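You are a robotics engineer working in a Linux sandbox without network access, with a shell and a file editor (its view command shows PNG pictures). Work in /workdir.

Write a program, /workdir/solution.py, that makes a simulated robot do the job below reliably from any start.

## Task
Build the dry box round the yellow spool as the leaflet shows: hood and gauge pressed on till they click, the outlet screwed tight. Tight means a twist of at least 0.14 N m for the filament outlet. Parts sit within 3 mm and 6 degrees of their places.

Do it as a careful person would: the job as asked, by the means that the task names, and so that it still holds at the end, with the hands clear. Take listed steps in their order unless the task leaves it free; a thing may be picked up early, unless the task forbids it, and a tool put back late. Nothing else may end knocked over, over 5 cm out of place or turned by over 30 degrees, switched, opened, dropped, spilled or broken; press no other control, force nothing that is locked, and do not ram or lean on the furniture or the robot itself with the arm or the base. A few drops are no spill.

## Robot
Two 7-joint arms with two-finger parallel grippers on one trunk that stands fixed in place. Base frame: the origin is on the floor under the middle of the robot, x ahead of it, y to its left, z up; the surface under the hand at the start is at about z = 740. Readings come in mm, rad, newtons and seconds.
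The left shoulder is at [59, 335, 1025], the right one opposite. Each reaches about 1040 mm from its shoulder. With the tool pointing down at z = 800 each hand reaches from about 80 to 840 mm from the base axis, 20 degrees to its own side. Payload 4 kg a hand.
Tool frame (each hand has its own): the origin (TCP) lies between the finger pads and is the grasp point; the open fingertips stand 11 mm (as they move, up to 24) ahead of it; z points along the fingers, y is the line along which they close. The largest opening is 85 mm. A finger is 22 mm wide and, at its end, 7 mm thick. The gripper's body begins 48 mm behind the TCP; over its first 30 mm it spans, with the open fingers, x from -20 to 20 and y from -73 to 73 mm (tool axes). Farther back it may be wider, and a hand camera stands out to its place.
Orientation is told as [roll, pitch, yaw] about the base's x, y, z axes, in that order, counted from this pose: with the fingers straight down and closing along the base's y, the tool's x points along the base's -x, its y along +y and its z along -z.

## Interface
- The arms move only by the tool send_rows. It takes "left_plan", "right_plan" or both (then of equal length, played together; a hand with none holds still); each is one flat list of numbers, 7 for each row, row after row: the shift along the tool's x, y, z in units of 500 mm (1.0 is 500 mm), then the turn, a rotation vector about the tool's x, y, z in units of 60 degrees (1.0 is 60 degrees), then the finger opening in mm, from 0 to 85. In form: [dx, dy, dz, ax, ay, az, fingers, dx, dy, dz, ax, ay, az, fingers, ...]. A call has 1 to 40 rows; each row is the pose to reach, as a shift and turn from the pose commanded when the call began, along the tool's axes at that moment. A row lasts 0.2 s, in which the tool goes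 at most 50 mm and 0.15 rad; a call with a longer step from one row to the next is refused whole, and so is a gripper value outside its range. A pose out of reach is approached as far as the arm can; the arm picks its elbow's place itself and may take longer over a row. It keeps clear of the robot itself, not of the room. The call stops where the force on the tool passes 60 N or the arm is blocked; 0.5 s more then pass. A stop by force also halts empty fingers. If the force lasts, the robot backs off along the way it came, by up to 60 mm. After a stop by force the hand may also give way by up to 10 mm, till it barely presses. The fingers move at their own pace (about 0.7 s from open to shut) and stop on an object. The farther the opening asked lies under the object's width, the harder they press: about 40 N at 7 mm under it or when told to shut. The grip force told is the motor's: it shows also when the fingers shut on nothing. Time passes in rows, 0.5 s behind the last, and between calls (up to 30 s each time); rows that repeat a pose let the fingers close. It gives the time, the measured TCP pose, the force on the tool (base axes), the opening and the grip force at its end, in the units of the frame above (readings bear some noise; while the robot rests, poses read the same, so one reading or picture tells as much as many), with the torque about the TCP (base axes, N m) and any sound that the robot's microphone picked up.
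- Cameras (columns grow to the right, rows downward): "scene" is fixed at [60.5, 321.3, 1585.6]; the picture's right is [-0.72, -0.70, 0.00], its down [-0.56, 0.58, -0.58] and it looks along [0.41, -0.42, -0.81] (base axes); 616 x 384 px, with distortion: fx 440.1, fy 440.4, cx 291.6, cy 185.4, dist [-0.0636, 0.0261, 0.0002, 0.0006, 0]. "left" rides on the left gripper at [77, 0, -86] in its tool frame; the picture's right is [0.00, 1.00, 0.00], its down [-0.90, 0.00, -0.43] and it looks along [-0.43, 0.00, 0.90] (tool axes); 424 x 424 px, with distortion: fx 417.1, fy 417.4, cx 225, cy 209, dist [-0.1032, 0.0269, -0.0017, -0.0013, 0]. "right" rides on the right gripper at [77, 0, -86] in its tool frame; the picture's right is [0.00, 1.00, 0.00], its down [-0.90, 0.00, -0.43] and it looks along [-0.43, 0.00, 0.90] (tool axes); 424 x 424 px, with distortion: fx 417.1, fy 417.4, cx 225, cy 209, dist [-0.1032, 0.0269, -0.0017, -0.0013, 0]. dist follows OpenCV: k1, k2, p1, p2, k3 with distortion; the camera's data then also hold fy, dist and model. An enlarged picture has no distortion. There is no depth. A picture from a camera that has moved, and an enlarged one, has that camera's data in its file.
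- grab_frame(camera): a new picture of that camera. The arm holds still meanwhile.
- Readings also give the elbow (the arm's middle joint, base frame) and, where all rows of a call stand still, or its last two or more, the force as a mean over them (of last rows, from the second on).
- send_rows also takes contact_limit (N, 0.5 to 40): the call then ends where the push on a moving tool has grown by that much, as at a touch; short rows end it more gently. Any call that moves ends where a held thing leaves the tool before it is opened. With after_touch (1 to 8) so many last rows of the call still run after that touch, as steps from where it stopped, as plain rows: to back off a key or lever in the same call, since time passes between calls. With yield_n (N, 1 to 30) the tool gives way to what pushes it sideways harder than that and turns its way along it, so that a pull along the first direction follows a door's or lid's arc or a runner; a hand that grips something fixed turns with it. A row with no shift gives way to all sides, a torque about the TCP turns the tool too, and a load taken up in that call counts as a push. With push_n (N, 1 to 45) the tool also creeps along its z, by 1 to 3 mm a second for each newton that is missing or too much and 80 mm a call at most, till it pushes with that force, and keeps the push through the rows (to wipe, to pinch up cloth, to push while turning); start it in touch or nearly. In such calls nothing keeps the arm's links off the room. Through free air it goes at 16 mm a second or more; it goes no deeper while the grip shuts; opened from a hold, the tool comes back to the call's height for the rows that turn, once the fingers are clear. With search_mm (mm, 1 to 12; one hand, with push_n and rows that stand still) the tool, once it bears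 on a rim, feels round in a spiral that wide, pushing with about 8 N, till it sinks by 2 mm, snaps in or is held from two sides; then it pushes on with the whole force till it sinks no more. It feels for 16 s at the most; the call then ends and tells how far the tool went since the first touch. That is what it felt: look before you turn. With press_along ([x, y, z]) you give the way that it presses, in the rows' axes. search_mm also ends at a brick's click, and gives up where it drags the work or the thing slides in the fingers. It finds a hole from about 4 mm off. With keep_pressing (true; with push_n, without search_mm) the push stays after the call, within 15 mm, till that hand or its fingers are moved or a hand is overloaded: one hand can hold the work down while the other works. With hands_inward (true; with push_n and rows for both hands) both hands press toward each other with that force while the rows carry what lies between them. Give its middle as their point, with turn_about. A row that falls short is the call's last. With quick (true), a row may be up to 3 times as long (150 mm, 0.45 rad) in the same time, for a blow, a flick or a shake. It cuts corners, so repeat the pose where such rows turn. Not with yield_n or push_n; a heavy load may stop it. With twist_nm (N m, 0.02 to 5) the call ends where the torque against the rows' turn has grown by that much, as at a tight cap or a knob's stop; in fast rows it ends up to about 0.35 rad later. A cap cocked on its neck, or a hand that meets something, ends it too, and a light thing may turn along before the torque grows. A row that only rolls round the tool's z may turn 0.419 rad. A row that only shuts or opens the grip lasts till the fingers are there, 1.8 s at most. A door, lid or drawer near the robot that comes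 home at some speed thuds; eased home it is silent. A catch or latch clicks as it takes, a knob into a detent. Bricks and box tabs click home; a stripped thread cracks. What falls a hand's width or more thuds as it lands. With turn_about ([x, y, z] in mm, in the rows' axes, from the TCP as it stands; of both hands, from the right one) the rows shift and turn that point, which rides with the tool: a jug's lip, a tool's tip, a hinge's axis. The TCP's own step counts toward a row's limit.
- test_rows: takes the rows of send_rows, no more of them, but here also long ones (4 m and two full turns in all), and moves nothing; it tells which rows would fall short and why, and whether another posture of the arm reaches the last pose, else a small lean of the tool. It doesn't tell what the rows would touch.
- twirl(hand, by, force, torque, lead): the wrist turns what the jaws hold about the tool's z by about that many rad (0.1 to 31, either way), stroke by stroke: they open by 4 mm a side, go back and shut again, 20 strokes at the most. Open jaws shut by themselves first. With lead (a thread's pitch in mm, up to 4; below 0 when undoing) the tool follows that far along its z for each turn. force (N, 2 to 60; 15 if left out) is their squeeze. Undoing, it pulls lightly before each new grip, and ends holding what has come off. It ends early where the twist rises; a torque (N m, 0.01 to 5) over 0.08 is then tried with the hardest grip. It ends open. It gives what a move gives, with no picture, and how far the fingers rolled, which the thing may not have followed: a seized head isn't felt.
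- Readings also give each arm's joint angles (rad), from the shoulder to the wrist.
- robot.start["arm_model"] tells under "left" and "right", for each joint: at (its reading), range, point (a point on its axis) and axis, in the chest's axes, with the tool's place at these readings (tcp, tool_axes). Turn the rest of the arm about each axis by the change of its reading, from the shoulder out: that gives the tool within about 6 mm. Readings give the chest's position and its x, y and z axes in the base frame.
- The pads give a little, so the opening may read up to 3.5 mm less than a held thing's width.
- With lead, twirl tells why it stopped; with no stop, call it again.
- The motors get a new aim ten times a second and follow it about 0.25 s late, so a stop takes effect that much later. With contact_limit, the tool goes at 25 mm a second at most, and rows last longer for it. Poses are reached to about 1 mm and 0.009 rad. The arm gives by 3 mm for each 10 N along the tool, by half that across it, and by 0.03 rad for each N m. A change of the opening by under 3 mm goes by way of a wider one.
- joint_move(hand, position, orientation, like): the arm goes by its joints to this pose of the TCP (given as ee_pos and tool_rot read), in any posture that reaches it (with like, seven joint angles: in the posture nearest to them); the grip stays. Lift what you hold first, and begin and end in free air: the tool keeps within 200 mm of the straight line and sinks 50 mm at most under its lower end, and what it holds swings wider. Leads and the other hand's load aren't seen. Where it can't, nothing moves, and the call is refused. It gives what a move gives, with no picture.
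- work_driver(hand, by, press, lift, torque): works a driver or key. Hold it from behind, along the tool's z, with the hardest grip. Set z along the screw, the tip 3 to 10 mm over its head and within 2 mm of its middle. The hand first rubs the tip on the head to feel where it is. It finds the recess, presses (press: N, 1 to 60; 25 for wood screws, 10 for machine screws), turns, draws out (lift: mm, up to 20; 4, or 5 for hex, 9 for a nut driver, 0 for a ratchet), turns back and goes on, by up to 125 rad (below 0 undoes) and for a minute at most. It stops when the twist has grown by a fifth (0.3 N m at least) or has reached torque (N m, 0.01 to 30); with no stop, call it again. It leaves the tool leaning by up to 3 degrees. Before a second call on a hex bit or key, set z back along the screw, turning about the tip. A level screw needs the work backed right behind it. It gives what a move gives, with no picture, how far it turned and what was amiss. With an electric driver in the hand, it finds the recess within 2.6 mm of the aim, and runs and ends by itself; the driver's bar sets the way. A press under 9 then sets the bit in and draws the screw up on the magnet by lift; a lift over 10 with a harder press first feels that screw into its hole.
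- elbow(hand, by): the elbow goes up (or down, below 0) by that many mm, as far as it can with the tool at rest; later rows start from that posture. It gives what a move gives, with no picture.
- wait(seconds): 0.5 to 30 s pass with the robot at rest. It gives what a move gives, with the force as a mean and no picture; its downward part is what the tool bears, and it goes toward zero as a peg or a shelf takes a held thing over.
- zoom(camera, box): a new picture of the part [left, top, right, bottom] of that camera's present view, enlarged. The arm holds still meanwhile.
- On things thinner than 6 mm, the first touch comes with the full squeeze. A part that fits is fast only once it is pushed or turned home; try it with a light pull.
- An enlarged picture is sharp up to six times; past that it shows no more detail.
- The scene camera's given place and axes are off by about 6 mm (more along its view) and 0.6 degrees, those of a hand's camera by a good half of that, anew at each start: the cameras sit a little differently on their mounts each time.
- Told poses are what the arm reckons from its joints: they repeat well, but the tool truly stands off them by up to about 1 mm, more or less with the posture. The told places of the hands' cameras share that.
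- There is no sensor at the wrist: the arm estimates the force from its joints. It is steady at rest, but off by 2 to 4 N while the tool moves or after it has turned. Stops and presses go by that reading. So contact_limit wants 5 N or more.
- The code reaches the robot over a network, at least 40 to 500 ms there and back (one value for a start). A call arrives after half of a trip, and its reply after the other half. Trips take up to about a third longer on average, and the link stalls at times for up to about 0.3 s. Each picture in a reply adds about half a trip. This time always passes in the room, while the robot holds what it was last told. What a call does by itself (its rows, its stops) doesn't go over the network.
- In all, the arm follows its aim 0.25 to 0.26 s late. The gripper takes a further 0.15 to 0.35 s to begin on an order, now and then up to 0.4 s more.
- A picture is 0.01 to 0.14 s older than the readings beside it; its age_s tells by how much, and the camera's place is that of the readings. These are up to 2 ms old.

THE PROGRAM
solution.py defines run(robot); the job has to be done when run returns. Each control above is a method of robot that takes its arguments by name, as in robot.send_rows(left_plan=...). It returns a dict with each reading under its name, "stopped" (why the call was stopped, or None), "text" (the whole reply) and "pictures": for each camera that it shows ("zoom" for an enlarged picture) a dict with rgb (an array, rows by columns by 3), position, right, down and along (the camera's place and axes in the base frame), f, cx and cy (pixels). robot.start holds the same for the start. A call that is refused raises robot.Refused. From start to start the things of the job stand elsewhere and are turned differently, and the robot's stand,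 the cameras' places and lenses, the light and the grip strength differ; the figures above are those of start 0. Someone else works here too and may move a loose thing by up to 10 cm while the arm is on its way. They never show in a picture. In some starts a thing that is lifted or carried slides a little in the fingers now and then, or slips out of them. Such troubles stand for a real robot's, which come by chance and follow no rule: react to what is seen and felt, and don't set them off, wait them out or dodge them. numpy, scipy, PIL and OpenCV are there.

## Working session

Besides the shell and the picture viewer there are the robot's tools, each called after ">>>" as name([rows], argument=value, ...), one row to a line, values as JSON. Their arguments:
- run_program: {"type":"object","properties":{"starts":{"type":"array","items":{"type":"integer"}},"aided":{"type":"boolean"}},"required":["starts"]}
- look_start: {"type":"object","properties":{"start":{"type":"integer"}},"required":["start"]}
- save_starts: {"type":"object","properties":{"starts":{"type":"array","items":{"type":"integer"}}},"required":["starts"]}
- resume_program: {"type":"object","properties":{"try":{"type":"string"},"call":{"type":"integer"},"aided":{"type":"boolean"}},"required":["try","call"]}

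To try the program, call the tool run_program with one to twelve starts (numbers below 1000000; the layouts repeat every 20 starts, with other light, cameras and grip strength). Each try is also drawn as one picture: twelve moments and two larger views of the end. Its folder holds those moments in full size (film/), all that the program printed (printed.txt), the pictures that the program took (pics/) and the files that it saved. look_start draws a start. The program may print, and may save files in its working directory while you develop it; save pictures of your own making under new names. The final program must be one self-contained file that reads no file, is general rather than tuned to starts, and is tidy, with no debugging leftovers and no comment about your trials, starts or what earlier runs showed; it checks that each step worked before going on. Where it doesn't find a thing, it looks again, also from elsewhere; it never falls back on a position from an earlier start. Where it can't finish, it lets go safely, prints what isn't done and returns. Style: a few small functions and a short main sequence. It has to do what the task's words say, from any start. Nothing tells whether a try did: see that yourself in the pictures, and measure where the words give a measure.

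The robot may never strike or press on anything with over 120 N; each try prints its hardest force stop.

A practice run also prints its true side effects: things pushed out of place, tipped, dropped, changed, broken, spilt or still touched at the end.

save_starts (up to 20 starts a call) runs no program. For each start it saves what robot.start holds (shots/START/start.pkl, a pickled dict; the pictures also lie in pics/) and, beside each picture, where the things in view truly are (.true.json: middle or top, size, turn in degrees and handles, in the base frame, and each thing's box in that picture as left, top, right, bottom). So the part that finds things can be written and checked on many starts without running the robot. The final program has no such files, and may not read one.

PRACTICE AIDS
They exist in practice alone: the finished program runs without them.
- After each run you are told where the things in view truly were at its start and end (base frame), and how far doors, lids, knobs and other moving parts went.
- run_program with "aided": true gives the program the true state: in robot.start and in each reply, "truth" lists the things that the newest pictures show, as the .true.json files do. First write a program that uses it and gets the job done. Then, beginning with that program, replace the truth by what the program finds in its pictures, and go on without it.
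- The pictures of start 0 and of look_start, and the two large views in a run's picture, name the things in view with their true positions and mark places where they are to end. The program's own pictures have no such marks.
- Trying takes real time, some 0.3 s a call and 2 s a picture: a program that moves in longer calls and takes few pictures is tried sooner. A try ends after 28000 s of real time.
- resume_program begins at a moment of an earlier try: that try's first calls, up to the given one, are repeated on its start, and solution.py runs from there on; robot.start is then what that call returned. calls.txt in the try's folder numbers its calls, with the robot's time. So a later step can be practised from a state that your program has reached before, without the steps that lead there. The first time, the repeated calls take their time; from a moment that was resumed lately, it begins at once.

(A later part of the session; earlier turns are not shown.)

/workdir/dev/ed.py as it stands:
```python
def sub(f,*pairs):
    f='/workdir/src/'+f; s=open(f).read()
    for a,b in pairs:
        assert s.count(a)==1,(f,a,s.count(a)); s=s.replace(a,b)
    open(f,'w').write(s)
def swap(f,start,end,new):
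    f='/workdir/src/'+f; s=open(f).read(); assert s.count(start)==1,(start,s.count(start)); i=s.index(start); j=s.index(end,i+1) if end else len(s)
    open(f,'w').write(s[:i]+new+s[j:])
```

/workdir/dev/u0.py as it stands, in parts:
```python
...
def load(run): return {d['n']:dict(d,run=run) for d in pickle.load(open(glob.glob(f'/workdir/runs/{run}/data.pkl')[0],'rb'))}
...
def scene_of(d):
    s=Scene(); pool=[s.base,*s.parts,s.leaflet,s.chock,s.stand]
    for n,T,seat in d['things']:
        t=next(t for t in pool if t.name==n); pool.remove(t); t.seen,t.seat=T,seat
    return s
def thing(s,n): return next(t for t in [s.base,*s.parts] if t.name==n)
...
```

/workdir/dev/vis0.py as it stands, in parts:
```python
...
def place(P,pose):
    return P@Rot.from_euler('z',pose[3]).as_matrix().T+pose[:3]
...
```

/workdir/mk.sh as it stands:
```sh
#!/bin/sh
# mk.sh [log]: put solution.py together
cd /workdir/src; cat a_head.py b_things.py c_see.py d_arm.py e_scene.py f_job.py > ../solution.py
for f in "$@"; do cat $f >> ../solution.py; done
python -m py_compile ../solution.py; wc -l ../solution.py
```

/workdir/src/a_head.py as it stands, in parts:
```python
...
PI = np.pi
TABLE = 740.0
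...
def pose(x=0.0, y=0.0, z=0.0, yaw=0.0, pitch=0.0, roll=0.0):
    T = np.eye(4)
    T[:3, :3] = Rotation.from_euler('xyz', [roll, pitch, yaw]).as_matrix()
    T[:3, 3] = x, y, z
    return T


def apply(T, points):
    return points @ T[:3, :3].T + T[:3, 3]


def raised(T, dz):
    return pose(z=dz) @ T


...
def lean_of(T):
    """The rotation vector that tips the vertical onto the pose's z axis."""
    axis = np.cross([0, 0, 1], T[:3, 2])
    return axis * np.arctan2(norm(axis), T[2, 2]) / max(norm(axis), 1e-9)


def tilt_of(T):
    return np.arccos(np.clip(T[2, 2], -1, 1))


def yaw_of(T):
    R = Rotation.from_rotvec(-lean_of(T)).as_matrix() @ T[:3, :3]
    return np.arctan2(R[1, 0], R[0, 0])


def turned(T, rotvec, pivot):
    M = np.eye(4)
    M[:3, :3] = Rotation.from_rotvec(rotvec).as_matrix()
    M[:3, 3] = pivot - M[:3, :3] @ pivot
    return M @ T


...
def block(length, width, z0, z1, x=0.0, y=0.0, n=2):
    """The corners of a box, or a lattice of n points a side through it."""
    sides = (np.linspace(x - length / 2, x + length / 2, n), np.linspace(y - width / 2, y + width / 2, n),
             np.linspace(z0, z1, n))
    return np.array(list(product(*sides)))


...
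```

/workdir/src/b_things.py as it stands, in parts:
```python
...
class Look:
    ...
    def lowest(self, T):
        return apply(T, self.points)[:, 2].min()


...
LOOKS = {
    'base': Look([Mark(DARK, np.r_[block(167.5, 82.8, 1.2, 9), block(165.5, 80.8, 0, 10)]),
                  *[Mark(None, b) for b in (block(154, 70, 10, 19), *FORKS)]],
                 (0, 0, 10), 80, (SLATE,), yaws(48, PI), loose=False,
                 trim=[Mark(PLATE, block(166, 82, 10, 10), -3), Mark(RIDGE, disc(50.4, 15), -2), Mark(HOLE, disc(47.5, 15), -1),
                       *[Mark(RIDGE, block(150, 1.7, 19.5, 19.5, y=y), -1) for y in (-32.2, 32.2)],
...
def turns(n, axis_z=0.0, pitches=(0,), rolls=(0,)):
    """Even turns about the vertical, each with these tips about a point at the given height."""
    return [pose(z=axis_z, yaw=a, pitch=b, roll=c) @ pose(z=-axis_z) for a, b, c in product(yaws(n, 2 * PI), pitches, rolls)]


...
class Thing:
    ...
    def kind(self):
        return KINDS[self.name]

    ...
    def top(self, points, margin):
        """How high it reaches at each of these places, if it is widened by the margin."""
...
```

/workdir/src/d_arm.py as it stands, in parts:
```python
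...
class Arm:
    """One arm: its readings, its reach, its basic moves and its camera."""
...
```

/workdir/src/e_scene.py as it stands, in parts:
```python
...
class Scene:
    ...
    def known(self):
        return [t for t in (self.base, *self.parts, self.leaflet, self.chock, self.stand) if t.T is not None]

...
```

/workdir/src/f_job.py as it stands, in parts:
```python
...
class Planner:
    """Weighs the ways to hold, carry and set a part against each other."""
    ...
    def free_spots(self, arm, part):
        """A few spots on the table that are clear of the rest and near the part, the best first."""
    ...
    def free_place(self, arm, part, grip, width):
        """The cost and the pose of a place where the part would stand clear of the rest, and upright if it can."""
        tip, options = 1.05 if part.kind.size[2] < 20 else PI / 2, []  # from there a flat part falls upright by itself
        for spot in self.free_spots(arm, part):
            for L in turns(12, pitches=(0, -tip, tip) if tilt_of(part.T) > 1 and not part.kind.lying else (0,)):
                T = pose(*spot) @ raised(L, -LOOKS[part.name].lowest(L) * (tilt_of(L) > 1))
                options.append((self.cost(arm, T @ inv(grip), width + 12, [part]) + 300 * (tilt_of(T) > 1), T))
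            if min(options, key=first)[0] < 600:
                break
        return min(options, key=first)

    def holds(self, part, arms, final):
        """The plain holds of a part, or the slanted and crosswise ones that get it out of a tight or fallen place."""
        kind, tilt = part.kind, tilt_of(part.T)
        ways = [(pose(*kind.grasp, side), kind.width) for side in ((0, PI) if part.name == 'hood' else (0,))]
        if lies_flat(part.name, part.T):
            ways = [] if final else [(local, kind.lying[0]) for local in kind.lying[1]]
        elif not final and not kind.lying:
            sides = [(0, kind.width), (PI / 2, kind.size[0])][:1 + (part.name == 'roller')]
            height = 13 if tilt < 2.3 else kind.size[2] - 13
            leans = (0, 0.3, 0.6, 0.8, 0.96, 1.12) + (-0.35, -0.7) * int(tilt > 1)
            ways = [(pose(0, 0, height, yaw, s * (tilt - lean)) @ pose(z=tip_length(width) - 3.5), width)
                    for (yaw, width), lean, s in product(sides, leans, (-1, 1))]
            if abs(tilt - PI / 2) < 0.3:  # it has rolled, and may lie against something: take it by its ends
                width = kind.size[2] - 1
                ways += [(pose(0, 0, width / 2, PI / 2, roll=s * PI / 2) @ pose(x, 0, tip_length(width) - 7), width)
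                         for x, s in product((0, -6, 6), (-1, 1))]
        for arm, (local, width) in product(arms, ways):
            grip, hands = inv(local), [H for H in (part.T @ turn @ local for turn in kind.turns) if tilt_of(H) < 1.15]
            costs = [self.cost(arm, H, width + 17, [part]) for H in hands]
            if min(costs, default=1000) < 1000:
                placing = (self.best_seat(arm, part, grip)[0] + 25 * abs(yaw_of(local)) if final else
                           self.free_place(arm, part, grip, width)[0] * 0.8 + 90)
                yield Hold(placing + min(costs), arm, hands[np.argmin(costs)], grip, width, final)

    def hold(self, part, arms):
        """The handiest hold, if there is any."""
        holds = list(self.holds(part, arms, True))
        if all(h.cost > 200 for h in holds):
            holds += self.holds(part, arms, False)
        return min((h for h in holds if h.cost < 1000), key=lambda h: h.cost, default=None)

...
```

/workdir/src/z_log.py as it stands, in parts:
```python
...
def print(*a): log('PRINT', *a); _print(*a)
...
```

```bash
cd /workdir/dev; cat > e.py <<'E'
from ed import *
sub('f_job.py',("""            for L in turns(12, pitches=(0, -tip, tip) if tilt_of(part.T) > 1 and not part.kind.lying else (0,)):
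                T = pose(*spot) @ raised(L, -LOOKS[part.name].lowest(L) * (tilt_of(L) > 1))
                options.append((self.cost(arm, T @ inv(grip), width + 12, [part]) + 300 * (tilt_of(T) > 1), T))
""","""            for L in turns(12, pitches=(0, -tip, tip) if tilt_of(part.T) > 1 and not part.kind.lying else (0,)):
                T = pose(*spot) @ raised(L, -LOOKS[part.name].lowest(L) * (tilt_of(L) > 1))
                cost = self.cost(arm, T @ inv(grip), width + 12, [part])
                if tilt_of(T) > 1 and cost < 1000:  # there has to be room to take it aslant next
                    slant = turned(T, -lean_of(T) / 2, apply(T, np.array([0, 0, 13]))) @ pose(z=34)
                    cost += 250 + min(self.cost(arm, slant @ turn, width + 17, [part]) for turn in turns(2))
                options.append((cost, T))
"""))
E
python e.py; cat u0.py | head -60
```

```text
import sys,pickle,time,glob,os
sys.path.insert(0,'/workdir/dev')
from vis0 import save
for f in ('a_head','b_things','c_see','d_arm','e_scene','f_job'): exec(open(f'/workdir/src/{f}.py').read())
np.set_printoptions(precision=2,suppress=True,linewidth=200)
NAMES = {'base': 'dry box base', 'pod': 'desiccant pod', 'roller': 'spool roller', 'spool': 'small filament spool', 'hood': 'dry box hood',
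         'gauge': 'humidity gauge', 'outlet': 'filament outlet', 'leaflet': 'dry box leaflet', 'chock': 'spool chock', 'stand': 'outlet stand'}
HALF={'base':20,'pod':9,'roller':13,'spool':70,'hood':100,'gauge':9.5,'outlet':14,'leaflet':133,'stand':7,'chock':13}
def true_pose(name, t):
    T = pose(*t['centre'][:2], t['centre'][2] - HALF[name], np.radians(t['yaw'])+PI/2*(name=='roller'))
    if abs(T[2,3]-740)<1.1: T[2,3]=740
    return T
def load(run): return {d['n']:dict(d,run=run) for d in pickle.load(open(glob.glob(f'/workdir/runs/{run}/data.pkl')[0],'rb'))}
def arm_of(d):
    a=Arm.__new__(Arm); a.T,a.mount,a.wood,a.width,a.grip=d['T'],d['mount'],d['wood'],d['width'],d['grip']; a.load=d['load'] and Thing(d['load']); return a
def view(d,past=True): v=arm_of(d).view_of(d['pic'],past); v.raw=d['pic']['rgb']; return v
def scene_of(d):
    s=Scene(); pool=[s.base,*s.parts,s.leaflet,s.chock,s.stand]
    for n,T,seat in d['things']:
        t=next(t for t in pool if t.name==n); pool.remove(t); t.seen,t.seat=T,seat
    return s
def thing(s,n): return next(t for t in [s.base,*s.parts] if t.name==n)
def raw(v,text=''):
    im=np.ascontiguousarray(np.clip(255*(v.raw/255)**.8,0,255).astype(np.uint8)); cv2.putText(im,text,(2,14),0,.45,(255,0,255)); return im
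def drawm(v,T,marks,text=''):
    im=raw(v,text); r=max(1.7,.8*v.scale(apply(T,marks[0].points.mean(0))))
    for c,_,u,n in v.outlines(T,marks,r):
        fit,shade=v.map(c); a=sample(fit,u-r*n); b=np.clip((sample(shade,u-r*n,-9)-sample(shade,u+r*n,9))/.25,0,1); h=sample(v.hidden,u,1)
        for p,x,y,z in zip(u,a,b,h): cv2.circle(im,(int(np.clip(p[0],-999,999)),int(np.clip(p[1],-999,999))),1,(128,128,128) if z>.5 else (255,0,0) if x<.5 else (0,0,255) if y<.5 else (0,255,0),-1)
    return im
def drawe(v,T,marks,text='',reach=.6):
    im=raw(v,text); pl,n,off,c=v.edges(T,marks,max(2,reach*v.scale(apply(T,marks[0].points.mean(0)))))
    for q,cc in zip(v.project(pl)[::2],c[::2]): cv2.circle(im,(int(round(q[0])),int(round(q[1]))),0,(0,255,0) if cc>.03 else (255,0,0),-1)
    return im
if __name__=='__main__' and sys.argv[0].endswith('u0.py'):
    D=load(sys.argv[1]); size=int(os.environ.get('S',320)); save('/tmp/m.png',[cv2.resize(raw(view(D[int(n)]),n),(size,size),interpolation=cv2.INTER_AREA) for n in sys.argv[2:]],1280//size)
```

```bash
cd /workdir/dev; cat > chain.py <<'E'
"""offline: how often does the planner get a fallen part upright, and in how many steps"""
from u0 import *
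name=sys.argv[1]; N=int(sys.argv[2]); rng=np.random.default_rng(int(sys.argv[3]) if len(sys.argv)>3 else 0)
class R: start={f'{h}_{k}':v for h in ('left','right') for k,v in dict(tool_rot=[0,0,0],ee_pos=[0,0,0],contact_force=[0,0,0],gripper_width=85).items()}|{'left_joint angles':[0]*7,'right_joint angles':[0]*7,'text':''}
runs=sorted(glob.glob('/workdir/runs/058_start*')+glob.glob('/workdir/runs/059_start*'))
states=[]
for r in runs:
    D=load(os.path.basename(r)); d=next((D[k] for k in sorted(D) if D[k]['load']==name),None)
    if d: states.append((os.path.basename(r),d))
res=[]
for i in range(N):
    r,d=states[rng.integers(len(states))]; s=scene_of(d); arms=[Arm(R,'right'),Arm(R,'left')]
    for a in arms: a.T=a.aim=a.parking
    P=Planner(s,arms); part=next(p for p in s.parts if p.name==name and p.seat is None)
    home=part.T[:3,3].copy(); home[2]=740; host=s.base.T[:3,3]
    for _ in range(200):
        p=home+(host-home)*rng.uniform(0,1)+np.r_[rng.normal(0,45,2),0]
        tilt={'outlet':rng.choice([PI/2,PI/2,PI/2,.75,2.35]),'gauge':rng.choice([PI/2,PI,PI]),'pod':rng.choice([PI/2,PI,PI]),'roller':0,'spool':PI/2,'hood':rng.choice([PI/2,-PI/2])}[name]
        L=pose(yaw=rng.uniform(-PI,PI),roll=tilt); T=raised(L,740-LOOKS[name].lowest(L) if name!='hood' else 740+38.5); m=(T@pose(z=part.kind.size[2]/2))[:3,3]; T=pose(*(p-m)[:2])@T
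        pts=apply(T,block(*part.kind.size[:2],0,part.kind.size[2],n=6))
        if all((t.top(pts,0)<0).all() for t in s.known() if t is not part): break
    part.T=T; t0=time.time(); steps=[]
    for k in range(5):
        h=P.hold(part,arms)
        if not h: steps.append('NONE'); break
        steps.append(f'{h.arm.name[0]}{h.cost:.0f}')
        if h.final: break
        h.arm.T=h.arm.aim=h.hand; place=P.free_place(h.arm,part,h.grip,h.width)[1]; tilt=tilt_of(place)
        part.T=place if tilt>1.2 else pose(*place[:2,3],place[2,3] if tilt<1 else TABLE,yaw_of(place))
    else: steps.append('LOOP')
    res.append(steps[-1] in ('NONE','LOOP'))
    if res[-1] or len(steps)>3: print(r,np.round(p[:2]),'base',np.round(host[:2]),'tilt %.2f'%tilt_of(T),steps,'%.0fs'%(time.time()-t0),flush=True)
print(name,'fail',sum(res),'of',len(res))
E
(timeout 550 python chain.py outlet 50 > /tmp/c1.txt 2>&1 &) ; timeout 550 python chain.py gauge 30; sleep 5; cat /tmp/c1.txt
```

```text
059_start151 [516. -32.] base [545.  88.] tilt 3.14 ['NONE'] 9s
059_start142 [ 484. -251.] base [520. -28.] tilt 3.14 ['NONE'] 7s
059_start149 [ 315. -151.] base [393. -52.] tilt 3.14 ['NONE'] 10s
059_start146 [358. -95.] base [504.  12.] tilt 3.14 ['NONE'] 8s
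058_start118 [403. -83.] base [470.  27.] tilt 3.14 ['NONE'] 11s
059_start141 [ 343. -247.] base [434.  -3.] tilt 3.14 ['NONE'] 8s
058_start136 [ 438. -203.] base [419.   9.] tilt 3.14 ['NONE'] 7s
058_start118 [ 373. -181.] base [470.  27.] tilt 3.14 ['NONE'] 8s
058_start114 [541.  -2.] base [489. 109.] tilt 3.14 ['NONE'] 8s
059_start153 [534.  29.] base [ 567. -167.] tilt 3.14 ['NONE'] 8s
058_start118 [ 364. -160.] base [470.  27.] tilt 3.14 ['NONE'] 9s
059_start142 [ 451. -209.] base [520. -28.] tilt 3.14 ['NONE'] 8s
058_start148 [ 615. -196.] base [589.  -1.] tilt 3.14 ['NONE'] 6s
059_start153 [675. -17.] base [ 567. -167.] tilt 3.14 ['NONE'] 7s
058_start133 [606.  -8.] base [ 567. -166.] tilt 3.14 ['NONE'] 8s
058_start118 [ 440. -152.] base [470.  27.] tilt 3.14 ['NONE'] 9s
059_start153 [475. -62.] base [ 567. -167.] tilt 3.14 ['NONE'] 9s
058_start137 [ 508. -131.] base [ 666. -147.] tilt 3.14 ['NONE'] 7s
059_start143 [ 468. -124.] base [606. -84.] tilt 3.14 ['NONE'] 8s
059_start147 [428.  50.] base [551.  36.] tilt 3.14 ['NONE'] 10s
059_start141 [ 362. -231.] base [434.  -3.] tilt 3.14 ['NONE'] 7s
gauge fail 21 of 30
059_start141 [373.  51.] base [434.  -2.] tilt 0.75 ['NONE'] 4s
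059_start142 [447.  19.] base [520. -28.] tilt 0.75 ['NONE'] 4s
058_start136 [354. -18.] base [421.  10.] tilt 0.75 ['NONE'] 5s
```

```bash
cd /workdir/dev; cat /tmp/c1.txt; cat > c2.py <<'E'
from u0 import *
class R: start={f'{h}_{k}':v for h in ('left','right') for k,v in dict(tool_rot=[0,0,0],ee_pos=[0,0,0],contact_force=[0,0,0],gripper_width=85).items()}|{'left_joint angles':[0]*7,'right_joint angles':[0]*7,'text':''}
name='gauge'
D=load('059_start141'); d=next((D[k] for k in sorted(D) if D[k]['load']==name),None)
s=scene_of(d); arms=[Arm(R,'right'),Arm(R,'left')]
for a in arms: a.T=a.aim=a.parking
P=Planner(s,arms); part=thing(s,name)
L=pose(yaw=1,roll=PI); part.T=pose(400,-230)@raised(L,740-LOOKS[name].lowest(L)); print(part.T)
for h in P.holds(part,arms,False): print(h.arm.name,round(h.cost),round(tilt_of(h.hand),2),round(P.cost(h.arm,h.hand,62,[part])),P.free_place(h.arm,part,h.grip,h.width)[0])
E
python c2.py
```

```text
059_start141 [373.  51.] base [434.  -2.] tilt 0.75 ['NONE'] 4s
059_start142 [447.  19.] base [520. -28.] tilt 0.75 ['NONE'] 4s
058_start136 [354. -18.] base [421.  10.] tilt 0.75 ['NONE'] 5s
[[   0.54    0.84    0.    400.  ]
 [   0.84   -0.54   -0.   -230.  ]
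 [   0.      0.     -1.    759.  ]
 [   0.      0.      0.      1.  ]]
right 1690 0.0 0 2000
right 1690 0.0 0 2000
right 1265 0.3 28 1434.3611769142085
right 1260 0.3 28 1428.077991607029
right 1243 0.6 62 1363.7493021571183
right 1244 0.6 63 1363.7185168355613
right 1240 0.8 90 1325.4809171530821
right 1240 0.8 90 1325.456556611862
right 1241 0.96 114 1297.167954212355
right 1247 1.12 140 1270.9011186493165
right 1257 0.35 33 1417.0108074762625
right 1262 0.35 33 1423.293992783442
right 1241 0.7 76 1344.1870497620866
right 1241 0.7 76 1344.2155102744568
left 1510 0.0 17 1754.1648779304703
left 1510 0.0 17 1754.1648779304703
left 1325 0.3 30 1507.2293649718285
left 1261 0.3 28 1428.8042165041757
left 1277 0.6 67 1399.5851027672516
left 1269 0.6 86 1365.4048550139405
left 1251 0.8 94 1333.1841806124517
left 1298 0.8 146 1326.900995305272
left 1301 0.96 167 1304.8787681435078
left 1338 1.12 225 1278.622572652583
left 1257 0.35 33 1417.7373225305464
left 1318 0.35 35 1491.1101350712195
left 1293 0.7 126 1345.8728070040613
left 1261 0.7 80 1363.1283849592849
```

```bash
cd /workdir/dev; sed "s#/workdir/src/#/workdir/old/src_059/#" u0.py > u0old.py; sed 's/from u0 /from u0old /' c2.py > c2old.py; python c2old.py | head -14; grep -h "truetilt 1[5-8][0-9]" ../runs/*/log.txt | head -20 | cut -c1-150; grep -l "truetilt 1[5-8][0-9]" ../runs/*/log.txt; cat /tmp/c1.txt
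```

```text
[[   0.54    0.84    0.    400.  ]
 [   0.84   -0.54   -0.   -230.  ]
 [   0.      0.     -1.    759.  ]
 [   0.      0.      0.      1.  ]]
right 1690 0.0 0 2000
right 1690 0.0 0 2000
right 1505 0.3 28 1734.3611769142085
right 1500 0.3 28 1728.077991607029
right 1483 0.6 62 1663.7493021571183
right 1484 0.6 63 1663.7185168355613
right 1480 0.8 90 1625.4809171530821
right 1480 0.8 90 1625.456556611862
right 1481 0.96 114 1597.167954212355
right 1487 1.12 140 1570.9011186493165
 150  267.4    examine spool 0.16 [407 -67 792] yaw -8 tilt 89 ERR [ 84.2 -87.1  25.4] -28.3 truetilt 176
 152  267.4    examine spool 0.69 [323  18 768] yaw 1 tilt 86 ERR [-0.3 -1.8  0.6] -18.5 truetilt 176
 154  275.6    examine spool 0.78 [322  19 767] yaw -3 tilt 86 ERR [-1.3 -1.4  0.2] -22.8 truetilt 176
 156  279.6    examine spool 0.78 [322  19 767] yaw 2 tilt 86 ERR [-1.3 -1.4  0.3] -18.2 truetilt 176
 162  293.2    grip 0.57 [ 70.3 -46.8 -26. ] lean [ -0.  -89.9] w 46.0  [ 0.8  0.2 -0.6] -32.1 truetilt 175
 151  268.8    examine spool 0.69 [550   8 792] yaw -28 tilt 95 ERR [0.5 0.  0.8] -17.6 truetilt 153
 153  268.8    examine spool 0.82 [550   8 792] yaw -29 tilt 94 ERR [ 0.6 -0.1  1.1] -19.1 truetilt 153
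 156  286.9    examine spool 0.84 [548   8 792] yaw -25 tilt 96 ERR [-1.   0.1  0.8] -15.1 truetilt 153
 158  301.6    examine spool 0.82 [548   7 792] yaw -20 tilt 98 ERR [-0.6 -0.6  1.2] -9.7 truetilt 153
 164  314.3    grip 0.49 [ 49.6 -96.3 -24.3] lean [-63.6 -63.6] w 46.0  [0.4 0.5 1.5] -25.9 truetilt 153
 154  274.0    examine spool 0.02 [599 193 817] yaw 121 tilt 0 ERR [137.5  52.6  45. ] -26.0 truetilt 171
 156  274.0    examine spool 0.66 [461 139 772] yaw -2 tilt 85 ERR [-0.2 -0.6  0.5] 31.3 truetilt 171
 158  283.1    examine spool 0.82 [461 139 773] yaw 6 tilt 84 ERR [ 0.1 -0.6  0.8] 39.4 truetilt 171
 160  286.5    examine spool 0.83 [462 140 772] yaw 12 tilt 83 ERR [ 0.6 -0.   0.4] 45.0 truetilt 171
 166  299.5    grip 0.81 [ 70.1  46.8 -24.3] lean [  0. -90.] w 45.8  [-0.  -0.   0.7] 59.0 truetilt 171
 167  271.2    examine spool 0.91 [550 190 763] yaw 1 tilt 90 ERR [ 0.8 -0.3  1.4] 36.6 truetilt 180
 169  275.6    examine spool 0.86 [549 190 763] yaw -1 tilt 89 ERR [ 0.3 -0.4  1.3] 35.1 truetilt 180
 171  278.6    examine spool 0.86 [549 189 763] yaw -1 tilt 89 ERR [ 0.1 -0.7  1.3] 34.9 truetilt 180
 177  290.7    grip 0.70 [ 71.4 -46.8 -27.4] lean [ -0.  -90.1] w 45.9  [ 0.4  0.3 -2.1] 65.3 truetilt 180
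 148  225.3    examine spool 0.67 [457 118 785] yaw -4 tilt 71 ERR [ 2.2 -0.  -1.5] 71.1 truetilt 159
../runs/050_start60/log.txt
../runs/050_start62/log.txt
../runs/050_start67/log.txt
../runs/050_start88/log.txt
../runs/050_start96/log.txt
../runs/059_start150/log.txt
059_start141 [373.  51.] base [434.  -2.] tilt 0.75 ['NONE'] 4s
059_start142 [447.  19.] base [520. -28.] tilt 0.75 ['NONE'] 4s
058_start136 [354. -18.] base [421.  10.] tilt 0.75 ['NONE'] 5s
```

```bash
cd /workdir; for p in pod gauge outlet roller; do echo "== $p"; grep -E "examine $p .*truetilt ([2-9][0-9]|1[0-9][0-9])$" runs/*/log.txt | awk '{print $1, $NF}' | sed 's#runs/##; s#/log.txt:##' | awk '{k=$1" "int($2/15+0.5)*15; if(!(k in s)){s[k]=1; printf "%s; ", k}} END{print ""}'; done; ls runs/*/log.txt | wc -l; cat /tmp/c1.txt
```

```text
== pod
059_start141 90; 
== gauge
050_start67 90; 
== outlet
036_start8 90; 038_start27 90; 038_start32 45; 045_start55 45; 050_start65 90; 050_start97 90; 052_start112 45; 052_start123 45; 059_start144 90; 059_start150 90; 060_start150 90; 
== roller
034_start1 90; 035_start15 90; 035_start16 90; 035_start18 90; 035_start19 90; 035_start2 90; 035_start5 90; 035_start6 90; 035_start7 90; 036_start0 90; 036_start15 90; 036_start16 90; 036_start18 90; 036_start2 90; 036_start3 90; 036_start4 90; 036_start6 90; 036_start8 90; 036_start9 90; 038_start15 90; 038_start16 90; 038_start21 90; 038_start24 90; 038_start27 90; 038_start3 90; 038_start30 90; 038_start31 90; 038_start32 90; 038_start33 90; 038_start34 90; 038_start8 90; 045_start3 90; 045_start42 90; 045_start43 90; 045_start45 90; 045_start46 90; 045_start47 90; 045_start48 90; 045_start49 90; 045_start55 90; 045_start57 90; 045_start58 90; 045_start59 90; 046_start60 90; 046_start61 90; 046_start62 90; 046_start64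 90; 046_start65 90; 046_start66 90; 046_start69 90; 046_start70 90; 046_start72 90; 046_start73 90; 047_start74 90; 047_start75 90; 047_start76 90; 047_start77 90; 047_start78 90; 047_start79 90; 047_start80 90; 047_start81 90; 047_start82 90; 047_start83 90; 047_start84 90; 047_start85 90; 048_start86 90; 048_start87 90; 048_start88 90; 048_start89 90; 048_start90 90; 048_start91 90; 048_start92 90; 048_start93 90; 048_start94 90; 048_start95 90; 050_start60 90; 050_start61 90; 050_start62 90; 050_start65 90; 050_start67 90; 050_start68 90; 050_start71 90; 050_start88 90; 050_start92 90; 050_start93 90; 050_start96 90; 050_start97 90; 052_start112 90; 052_start113 90; 052_start114 90; 052_start115 90; 052_start116 90; 052_start117 90; 052_start118 90; 052_start119 90; 052_start123 90; 052_start125 90; 052_start128 90; 052_start131 90; 058_start114 90; 058_start118 90; 058_start132 90; 058_start133 90; 058_start134 90; 058_start135 90; 058_start136 90; 058_start137 90; 058_start138 90; 058_start139 90; 058_start140 90; 058_start148 90; 059_start141 90; 059_start142 90; 059_start143 90; 059_start144 90; 059_start145 90; 059_start146 90; 059_start147 90; 059_start149 90; 059_start150 90; 059_start151 90; 059_start152 90; 059_start153 90; 
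148
059_start141 [373.  51.] base [434.  -2.] tilt 0.75 ['NONE'] 4s
059_start142 [447.  19.] base [520. -28.] tilt 0.75 ['NONE'] 4s
058_start136 [354. -18.] base [421.  10.] tilt 0.75 ['NONE'] 5s
```

```bash
cd /workdir/dev; cat > e.py <<'E'
from ed import *
swap('f_job.py',"        tip, options = 1.05 if","            if min(options, key=first)[0] < 600:","""        tips, options = [0], []
        if tilt_of(part.T) > 1 and not part.kind.lying:  # on its side, or so far up that a flat part falls upright by itself
            tips += [-PI / 2, PI / 2] + [-1.05, 1.05] * (part.kind.size[2] < 20)
        for spot in self.free_spots(arm, part):
            for L in turns(12, pitches=tips):
                T = pose(*spot) @ raised(L, -LOOKS[part.name].lowest(L) * (tilt_of(L) > 1))
                cost = self.cost(arm, T @ inv(grip), width + 12, [part]) + 250 * (tilt_of(T) > 1)
                if tilt_of(T) > 1.2 and cost < 1000:  # there has to be room to take it aslant next
                    slant = turned(T, -lean_of(T) / 2, apply(T, np.array([0, 0, 13]))) @ pose(z=34)
                    cost += min(self.cost(arm, slant @ turn, width + 17, [part]) for turn in turns(2))
                options.append((cost, T))
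""")
E
python e.py; pkill -f chain.py; python c2.py | head -14; (timeout 500 python chain.py outlet 36 > /tmp/c1.txt 2>&1 &) ; timeout 500 python chain.py gauge 16; sleep 5; cat /tmp/c1.txt
```

```text
[[   0.54    0.84    0.    400.  ]
 [   0.84   -0.54   -0.   -230.  ]
 [   0.      0.     -1.    759.  ]
 [   0.      0.      0.      1.  ]]
right 1394 0.0 0 1629.8988731933866
right 1394 0.0 0 1629.8988731933869
right 1375 0.3 28 1571.6817776946732
right 1375 0.3 28 1571.6660656802494
right 1369 0.6 62 1520.772097932764
right 565 0.6 63 514.9959638028934
right 573 0.8 90 491.5529057508589
right 536 0.8 90 445.0500647379901
right 571 0.96 114 459.4277828065668
right 540 1.12 140 387.8704966260398
gauge fail 0 of 16
059_start141 [373.  51.] base [434.  -2.] tilt 0.75 ['NONE'] 4s
059_start142 [447.  19.] base [520. -28.] tilt 0.75 ['NONE'] 3s
058_start136 [354. -18.] base [421.  10.] tilt 0.75 ['NONE'] 5s
```

```bash
cd /workdir; sed -i 's/(-0.35, -0.7) \* int(tilt > 1)/(-0.35, -0.7) * int(tilt > 0.5)/' src/f_job.py; cat /tmp/c1.txt; pkill -f chain.py; ./mk.sh z_log.py z_resume.py
```

```text
059_start141 [373.  51.] base [434.  -2.] tilt 0.75 ['NONE'] 4s
059_start142 [447.  19.] base [520. -28.] tilt 0.75 ['NONE'] 3s
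058_start136 [354. -18.] base [421.  10.] tilt 0.75 ['NONE'] 5s
1434 ../solution.py
```

>>> resume_program(try="059_start150", call=279, aided=true)

```text
start 150: the program ran to its end; ended at 866 s after 126 calls; force stops 0; side effects: none; picture: runs/061_start150/film.png
truly, at the start (base frame, mm): dry box base middle [459.0, -67.0, 760.0], turned 2.0 degrees; spool roller middle [319.0, 151.0, 753.0], turned -57.0 degrees; spool roller middle [323.0, 243.0, 753.0], turned -58.0 degrees; desiccant pod middle [305.0, -290.0, 749.0], turned -68.0 degrees; small filament spool middle [485.0, 208.0, 817.0], turned -28.0 degrees; dry box hood middle [535.0, -284.0, 840.0], turned 46.0 degrees; humidity gauge middle [357.0, 34.0, 749.0], turned -63.0 degrees; filament outlet middle [482.0, 79.0, 754.0], turned 79.0 degrees; spool chock middle [485.0, 208.0, 753.0], turned -28.0 degrees; outlet stand middle [275.0, -30.0, 747.0], turned -90.0 degrees; dry box leaflet middle [768.0, -28.0, 873.0], turned -92.0 degrees
truly, at the end (base frame, mm): dry box base middle [468.0, -7.0, 783.0], turned -1.0 degrees; spool roller middle [425.0, 18.0, 782.0], turned 19.0 degrees; spool roller middle [512.0, 17.0, 782.0], turned 19.0 degrees; desiccant pod middle [468.0, 1.0, 778.0], turned -6.0 degrees; small filament spool middle [469.0, 86.0, 772.0], turned 94.0 degrees; dry box hood middle [470.0, 83.0, 785.0], turned 179.0 degrees; humidity gauge middle [522.0, 163.0, 788.0], turned -158.0 degrees; filament outlet middle [501.0, -239.0, 754.0], turned 56.0 degrees; red motor lead middle [399.0, -450.0, 743.0]; red plug middle [275.0, -476.0, 746.0], turned 90.0 degrees; green plug middle [311.0, -620.0, 746.0], turned 0.0 degrees; red plug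 middle [275.0, -424.0, 746.0], turned 90.0 degrees; green plug middle [259.0, -620.0, 746.0], turned 0.0 degrees; stepper driver unit middle [410.0, -715.0, 757.0], turned -90.0 degrees; motor test rig middle [510.0, -715.0, 776.0], turned -90.0 degrees; green motor lead middle [285.0, -744.0, 743.0]
Trouble with the outlet: stopped in row 7 (right hand): the arm was blocked (forearm on something outside)
Not done: the hood is nowhere to be seen. Still to fit: outlet
real 412 pics 40
```

```bash
cd /workdir; cut -c1-200 runs/061_start150/log.txt | head -40; cut -c1-190 runs/061_start150/joints.txt | sed -n '10,60p'
```

```text
   4  552.6    examine outlet 0.20 [474 -72 951] yaw 134 tilt 42 ERR [-30.8  62.3 198.3]  truetilt 90
  10  566.0    examine outlet 0.88 [ 503 -136  758] yaw -163 tilt 84 ERR [-2.  -2.2  4.9]  truetilt 90
  10  566.0 SURVEY done
  13  581.9    examine outlet 0.85 [ 505 -136  753] yaw -168 tilt 93 ERR [-0.3 -1.5  0.4]  truetilt 90
  15  588.1    examine outlet 0.98 [ 504 -135  753] yaw -167 tilt 90 ERR [-0.7 -1.4  0.1]  truetilt 90
  15  588.1 PICK outlet right [ 508. -150.  769.] twist 1.48 lean 0.7 cost 567 False
  21  603.1    grip 0.55 [-10.1  -0.  -12.8] lean [  0.  130.5] w 25.5  [-1.5  1.   0.7]  truetilt 90
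  23  611.1    grip 0.59 [ -9.9  -0.  -12.9] lean [  0.  130.4] w 25.5  [-0.3  0.9  1. ]  truetilt 90
  30  623.8   LOWER outlet True proud -0.3 F 7.48 lag [ 0.6 -0.1  3.8] stretch 617
  36  642.6    examine outlet 0.86 [ 488 -232  753] yaw -120 tilt 90 ERR [-0.1 -1.3  0.1]  truetilt 90
  38  652.6    examine outlet 0.78 [ 489 -231  753] yaw -120 tilt 90 ERR [ 0.8 -0.1  0.1]  truetilt 90
  38  652.6 PICK outlet right [ 477. -224.  768.] twist 2.37 lean 0.8 cost 304 False
  43  667.1    grip 0.49 [ -1.1  -0.  -44.4] lean [-0.  44.2] w 25.5  [  7.6  -0.  -13.6]  truetilt 90
  44  670.7        send_rows ['the right wrist leant on something, up to 36 N', 'hardest press of base, trunk or arm so far: 57 N', 'stopped in row 7 (right hand): the arm was blocked (forearm on some
  44  670.7 PRINT Trouble with the outlet: stopped in row 7 (right hand): the arm was blocked (forearm on something outside)
  45  675.3        send_rows ['the right forearm leant on something, up to 5 N', 'hardest press of base, trunk or arm so far: 57 N'] [488.0, -198.7, 1159.4]
  46  684.5        joint_move ['hardest press of base, trunk or arm so far: 57 N'] [379.9, -519.5, 1160.0]
  47  685.9        send_rows ['hardest press of base, trunk or arm so far: 57 N'] [380.0, -519.5, 1159.9]
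  48  695.0        send_rows ['hardest press of base, trunk or arm so far: 57 N'] [491.2, -312.0, 798.4]
  49  697.3        send_rows ['hardest press of base, trunk or arm so far: 57 N'] [514.9, -267.3, 793.9]
  50  697.3    grip 0.54 [ -1.1  -0.  -44.4] lean [-0.  44.2] w 25.5  [  7.    1.3 -13.4]  truetilt 0
  51  700.0        send_rows ['hardest press of base, trunk or arm so far: 57 N'] [514.9, -266.3, 778.4]
  52  701.2        send_rows ['hardest press of base, trunk or arm so far: 57 N'] [514.7, -266.8, 775.5]
  53  702.9        send_rows ['hardest press of base, trunk or arm so far: 57 N'] [514.5, -266.7, 774.5]
  54  704.6        send_rows ['hardest press of base, trunk or arm so far: 57 N'] [514.6, -266.6, 773.2]
  55  706.3        send_rows ['hardest press of base, trunk or arm so far: 57 N'] [514.9, -267.0, 771.6]
  56  708.0        send_rows ['hardest press of base, trunk or arm so far: 57 N'] [514.8, -266.8, 769.2]
  57  709.7        send_rows ['hardest press of base, trunk or arm so far: 57 N'] [515.0, -266.9, 768.7]
  58  711.4        send_rows ['hardest press of base, trunk or arm so far: 57 N'] [515.2, -267.0, 768.2]
  59  713.0        send_rows ['hardest press of base, trunk or arm so far: 57 N'] [515.1, -267.1, 768.0]
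  60  714.8        send_rows ['hardest press of base, trunk or arm so far: 57 N'] [515.3, -267.1, 767.9]
  60  714.8   LOWER outlet False proud -4.6 F 11.78 lag [ 0.4 -0.6  3.5] stretch 579
  61  716.0        send_rows ['hardest press of base, trunk or arm so far: 57 N'] [515.2, -267.0, 768.1]
  62  717.6        send_rows ['hardest press of base, trunk or arm so far: 57 N'] [515.3, -266.7, 766.9]
  63  719.5        send_rows ['hardest press of base, trunk or arm so far: 57 N'] [530.6, -293.8, 799.1]
  64  721.3        send_rows ['hardest press of base, trunk or arm so far: 57 N'] [530.4, -293.6, 834.7]
  65  724.8        send_rows ['hardest press of base, trunk or arm so far: 57 N'] [514.9, -266.1, 1000.0]
  66  724.8    examine outlet 0.93 [ 508 -254  754] yaw 0 tilt 0 ERR [-1.2 -1.   0. ]  truetilt 0
  67  726.9        send_rows ['hardest press of base, trunk or arm so far: 57 N'] [522.8, -279.6, 1000.0]
  68  726.9    examine outlet 0.96 [ 508 -254  754] yaw 2 tilt 0 ERR [-0.9 -0.9  0. ]  truetilt 0
17 send_ r [ 511 -164  787] [-0.05, -0.7, 1.88] q [-0.17, 0.9, -0.17, 1.68, -0.7, 0.91, -0.7] w 43.3 F [-0.2, -2.6, 0.0]
18 send_ r [ 508 -150  769] [-0.05, -0.7, 1.88] q [-0.14, 0.94, -0.18, 1.69, -0.72, 0.87, -0.68] w 43.3 F [-1.5, 0.2, 0.2]
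19 send_ r [ 508 -150  769] [-0.05, -0.7, 1.88] q [-0.14, 0.94, -0.18, 1.69, -0.72, 0.87, -0.68] w 25.5 F [-1.7, 0.5, 0.1]
20 send_ r [ 508 -150  785] [-0.05, -0.7, 1.88] q [-0.14, 0.91, -0.18, 1.69, -0.72, 0.89, -0.7] w 25.5 F [-1.7, -0.1, -1.4]
22 send_ r [ 500 -240  792] [0.0, -0.7, 2.62] q [-0.09, 1.08, -0.15, 1.18, -0.22, 1.51, -0.47] w 25.5 F [-1.1, -0.6, -1.1]
24 send_ r [ 500 -240  775] [0.0, -0.7, 2.62] q [-0.09, 1.11, -0.14, 1.18, -0.21, 1.48, -0.46] w 25.5 F [-1.9, -0.7, -1.4]
25 send_ r [ 501 -240  772] [0.0, -0.7, 2.62] q [-0.09, 1.12, -0.14, 1.17, -0.21, 1.48, -0.46] w 25.5 F [-1.4, -0.9, -1.1]
26 send_ r [ 501 -240  771] [0.0, -0.7, 2.62] q [-0.09, 1.12, -0.14, 1.17, -0.21, 1.48, -0.46] w 25.5 F [-1.4, -0.6, -0.8]
27 send_ r [ 501 -241  770] [0.0, -0.7, 2.62] q [-0.09, 1.12, -0.14, 1.17, -0.21, 1.48, -0.45] w 25.5 F [-0.5, 0.2, -1.3]
28 send_ r [ 501 -241  769] [0.0, -0.7, 2.62] q [-0.09, 1.12, -0.14, 1.17, -0.21, 1.48, -0.45] w 25.5 F [-1.6, 0.2, 2.5]
29 send_ r [ 501 -241  769] [0.0, -0.7, 2.62] q [-0.09, 1.12, -0.14, 1.17, -0.21, 1.48, -0.45] w 25.5 F [-2.0, -0.2, 3.9]
30 send_ r [ 502 -240  769] [0.0, -0.71, 2.62] q [-0.09, 1.13, -0.14, 1.16, -0.21, 1.48, -0.45] w 25.5 F [-1.0, -0.8, 7.9]
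31 send_ r [ 501 -240  769] [0.0, -0.71, 2.62] q [-0.09, 1.12, -0.14, 1.16, -0.21, 1.48, -0.45] w 25.5 F [-1.2, 0.6, 2.3]
32 send_ r [ 501 -241  769] [0.0, -0.71, 2.62] q [-0.09, 1.13, -0.14, 1.17, -0.21, 1.48, -0.45] w 37.6 F [0.1, -0.1, -2.0]
33 send_ r [ 526 -256  802] [0.0, -0.71, 2.62] q [-0.1, 1.12, -0.14, 1.03, -0.21, 1.62, -0.47] w 37.6 F [-1.7, 0.9, -1.7]
34 send_ r [ 526 -255  838] [0.0, -0.71, 2.62] q [-0.1, 1.07, -0.14, 1.02, -0.22, 1.67, -0.48] w 85.1 F [-1.7, -1.0, -1.1]
35 send_ r [ 513 -247 1000] [-0.0, -0.0, 2.62] q [0.13, 0.4, -0.08, 1.5, 0.03, 1.24, -0.73] w 85.1 F [-1.1, -2.0, -2.7]
37 send_ r [ 435 -202  812] [0.0, 0.8, 2.62] q [0.92, 0.72, 0.0, 2.35, 1.62, 0.79, -3.03] w 85.1 F [1.3, -3.3, -3.6]
39 send_ r [ 462 -216  785] [0.0, 0.8, 2.62] q [0.56, 0.85, -0.35, 2.31, 1.77, 1.05, -3.06] w 43.3 F [0.9, -3.4, -3.7]
40 send_ r [ 476 -224  768] [0.0, 0.8, 2.62] q [0.46, 0.93, -0.42, 2.29, 1.84, 1.13, -3.06] w 43.3 F [0.4, -0.6, 0.6]
41 send_ r [ 476 -224  768] [0.0, 0.8, 2.62] q [0.46, 0.93, -0.42, 2.29, 1.84, 1.13, -3.06] w 25.5 F [-0.1, -0.8, 0.7]
42 send_ r [ 477 -224  784] [0.0, 0.8, 2.62] q [0.45, 0.88, -0.43, 2.29, 1.81, 1.11, -3.01] w 25.5 F [-1.1, 0.5, -0.1]
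44 send_ r [ 487 -198  787] [0.81, 0.63, -3.11] q [0.65, 1.03, -0.34, 1.8, 1.24, 1.35, -2.1] w 25.5 F [0.0, -0.4, -1.8]
45 send_ r [ 488 -199 1159] [0.0, -0.0, 2.9] q [-0.15, 0.42, -0.78, 1.07, 0.3, 1.75, -0.78] w 25.5 F [-1.9, 0.0, 1.0]
46 joint r [ 380 -520 1160] [0.0, 0.0, -1.6] q [-0.6, 0.14, -0.07, 1.34, 0.01, 1.66, 2.07] w 25.5 F [0.1, 1.8, 2.1]
47 send_ r [ 380 -520 1160] [0.0, 0.0, -1.6] q [-0.6, 0.14, -0.07, 1.34, 0.01, 1.66, 2.07] w 25.5 F [-0.4, 1.5, 2.1]
48 send_ r [ 491 -312  798] [-0.33, -0.55, 2.68] q [-0.1, 0.92, 0.29, 1.51, -0.64, 1.34, 0.12] w 25.5 F [-2.1, 2.8, 2.0]
49 send_ r [ 515 -267  794] [0.0, -0.77, 2.1] q [-0.03, 1.04, 0.35, 1.36, -0.78, 1.51, -0.38] w 25.5 F [-2.8, 3.8, 3.1]
51 send_ r [ 515 -266  778] [0.0, -0.77, 2.09] q [-0.04, 1.07, 0.34, 1.37, -0.79, 1.48, -0.36] w 25.5 F [-2.3, 3.5, 4.1]
52 send_ r [ 515 -267  776] [0.0, -0.77, 2.09] q [-0.04, 1.07, 0.34, 1.37, -0.79, 1.48, -0.36] w 25.5 F [-1.7, 3.9, 4.0]
53 send_ r [ 514 -267  774] [0.0, -0.77, 2.09] q [-0.04, 1.07, 0.34, 1.37, -0.79, 1.48, -0.36] w 25.5 F [-1.9, 3.6, 3.8]
54 send_ r [ 515 -267  773] [0.0, -0.77, 2.09] q [-0.04, 1.08, 0.34, 1.37, -0.79, 1.48, -0.36] w 25.5 F [-2.1, 3.5, 2.6]
55 send_ r [ 515 -267  772] [0.0, -0.77, 2.09] q [-0.04, 1.08, 0.34, 1.36, -0.79, 1.48, -0.36] w 25.5 F [-2.4, 3.4, 3.0]
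56 send_ r [ 515 -267  769] [0.0, -0.77, 2.09] q [-0.04, 1.08, 0.34, 1.36, -0.79, 1.47, -0.36] w 25.5 F [-2.6, 3.4, 3.6]
57 send_ r [ 515 -267  769] [0.0, -0.77, 2.09] q [-0.04, 1.09, 0.34, 1.36, -0.79, 1.47, -0.36] w 25.5 F [-2.9, 3.6, 3.2]
58 send_ r [ 515 -267  768] [0.0, -0.77, 2.09] q [-0.04, 1.09, 0.34, 1.36, -0.79, 1.47, -0.36] w 25.5 F [-3.4, 3.2, 6.4]
59 send_ r [ 515 -267  768] [0.0, -0.77, 2.09] q [-0.04, 1.09, 0.34, 1.36, -0.79, 1.48, -0.36] w 25.5 F [-3.8, 3.6, 8.2]
60 send_ r [ 515 -267  768] [0.0, -0.78, 2.09] q [-0.04, 1.09, 0.34, 1.36, -0.79, 1.48, -0.36] w 25.5 F [-4.4, 3.3, 12.1]
61 send_ r [ 515 -267  768] [0.0, -0.77, 2.09] q [-0.04, 1.09, 0.34, 1.36, -0.8, 1.47, -0.35] w 25.5 F [-2.0, 3.1, 6.0]
62 send_ r [ 515 -267  767] [0.0, -0.77, 2.1] q [-0.04, 1.09, 0.34, 1.36, -0.79, 1.47, -0.35] w 37.2 F [-2.9, 2.9, 3.7]
63 send_ r [ 531 -294  799] [0.0, -0.77, 2.1] q [-0.08, 1.07, 0.35, 1.26, -0.76, 1.57, -0.39] w 37.2 F [-2.5, 2.9, 2.5]
64 send_ r [ 530 -294  835] [-0.0, -0.77, 2.1] q [-0.08, 1.01, 0.35, 1.26, -0.74, 1.62, -0.42] w 85.1 F [-1.8, 4.1, 2.7]
65 send_ r [ 515 -266 1000] [0.0, 0.0, 2.09] q [0.54, 0.43, 0.6, 1.53, -0.24, 1.26, -0.96] w 85.1 F [-1.3, 1.5, 1.1]
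67 send_ r [ 523 -280 1000] [0.0, 0.0, 2.1] q [0.5, 0.44, 0.59, 1.51, -0.25, 1.27, -0.92] w 85.1 F [-1.2, 1.8, 1.2]
69 send_ r [ 508 -253  837] [0.0, -0.0, 2.13] q [0.48, 0.63, 0.48, 1.79, -0.38, 0.82, -0.83] w 85.1 F [-1.6, 2.6, 2.8]
71 send_ r [ 508 -253  796] [-0.0, 0.0, 2.11] q [0.46, 0.7, 0.44, 1.82, -0.43, 0.71, -0.81] w 43.3 F [0.0, 0.9, 2.3]
72 send_ r [ 508 -254  772] [-0.0, 0.0, 2.11] q [0.44, 0.74, 0.41, 1.84, -0.46, 0.65, -0.78] w 43.3 F [-0.4, 0.9, -0.1]
73 send_ r [ 508 -254  772] [-0.0, 0.0, 2.11] q [0.44, 0.74, 0.41, 1.84, -0.46, 0.65, -0.78] w 25.5 F [-0.4, 0.9, -0.2]
74 send_ r [ 509 -253  788] [-0.0, 0.0, 2.11] q [0.45, 0.71, 0.43, 1.83, -0.44, 0.69, -0.8] w 25.5 F [-2.2, 0.2, 0.4]
76 send_ r [ 406  -68 1034] [-0.0, -0.0, -2.33] q [0.68, 0.32, 0.04, 1.52, -0.02, 1.31, 0.19] w 25.5 F [-1.1, -0.2, -1.2]
81 send_ r [ 457  -88 1059] [0.0, -0.0, -2.33] q [0.58, 0.37, 0.06, 1.35, -0.02, 1.42, 0.29] w 25.5 F [-1.3, -1.3, 0.1]
```

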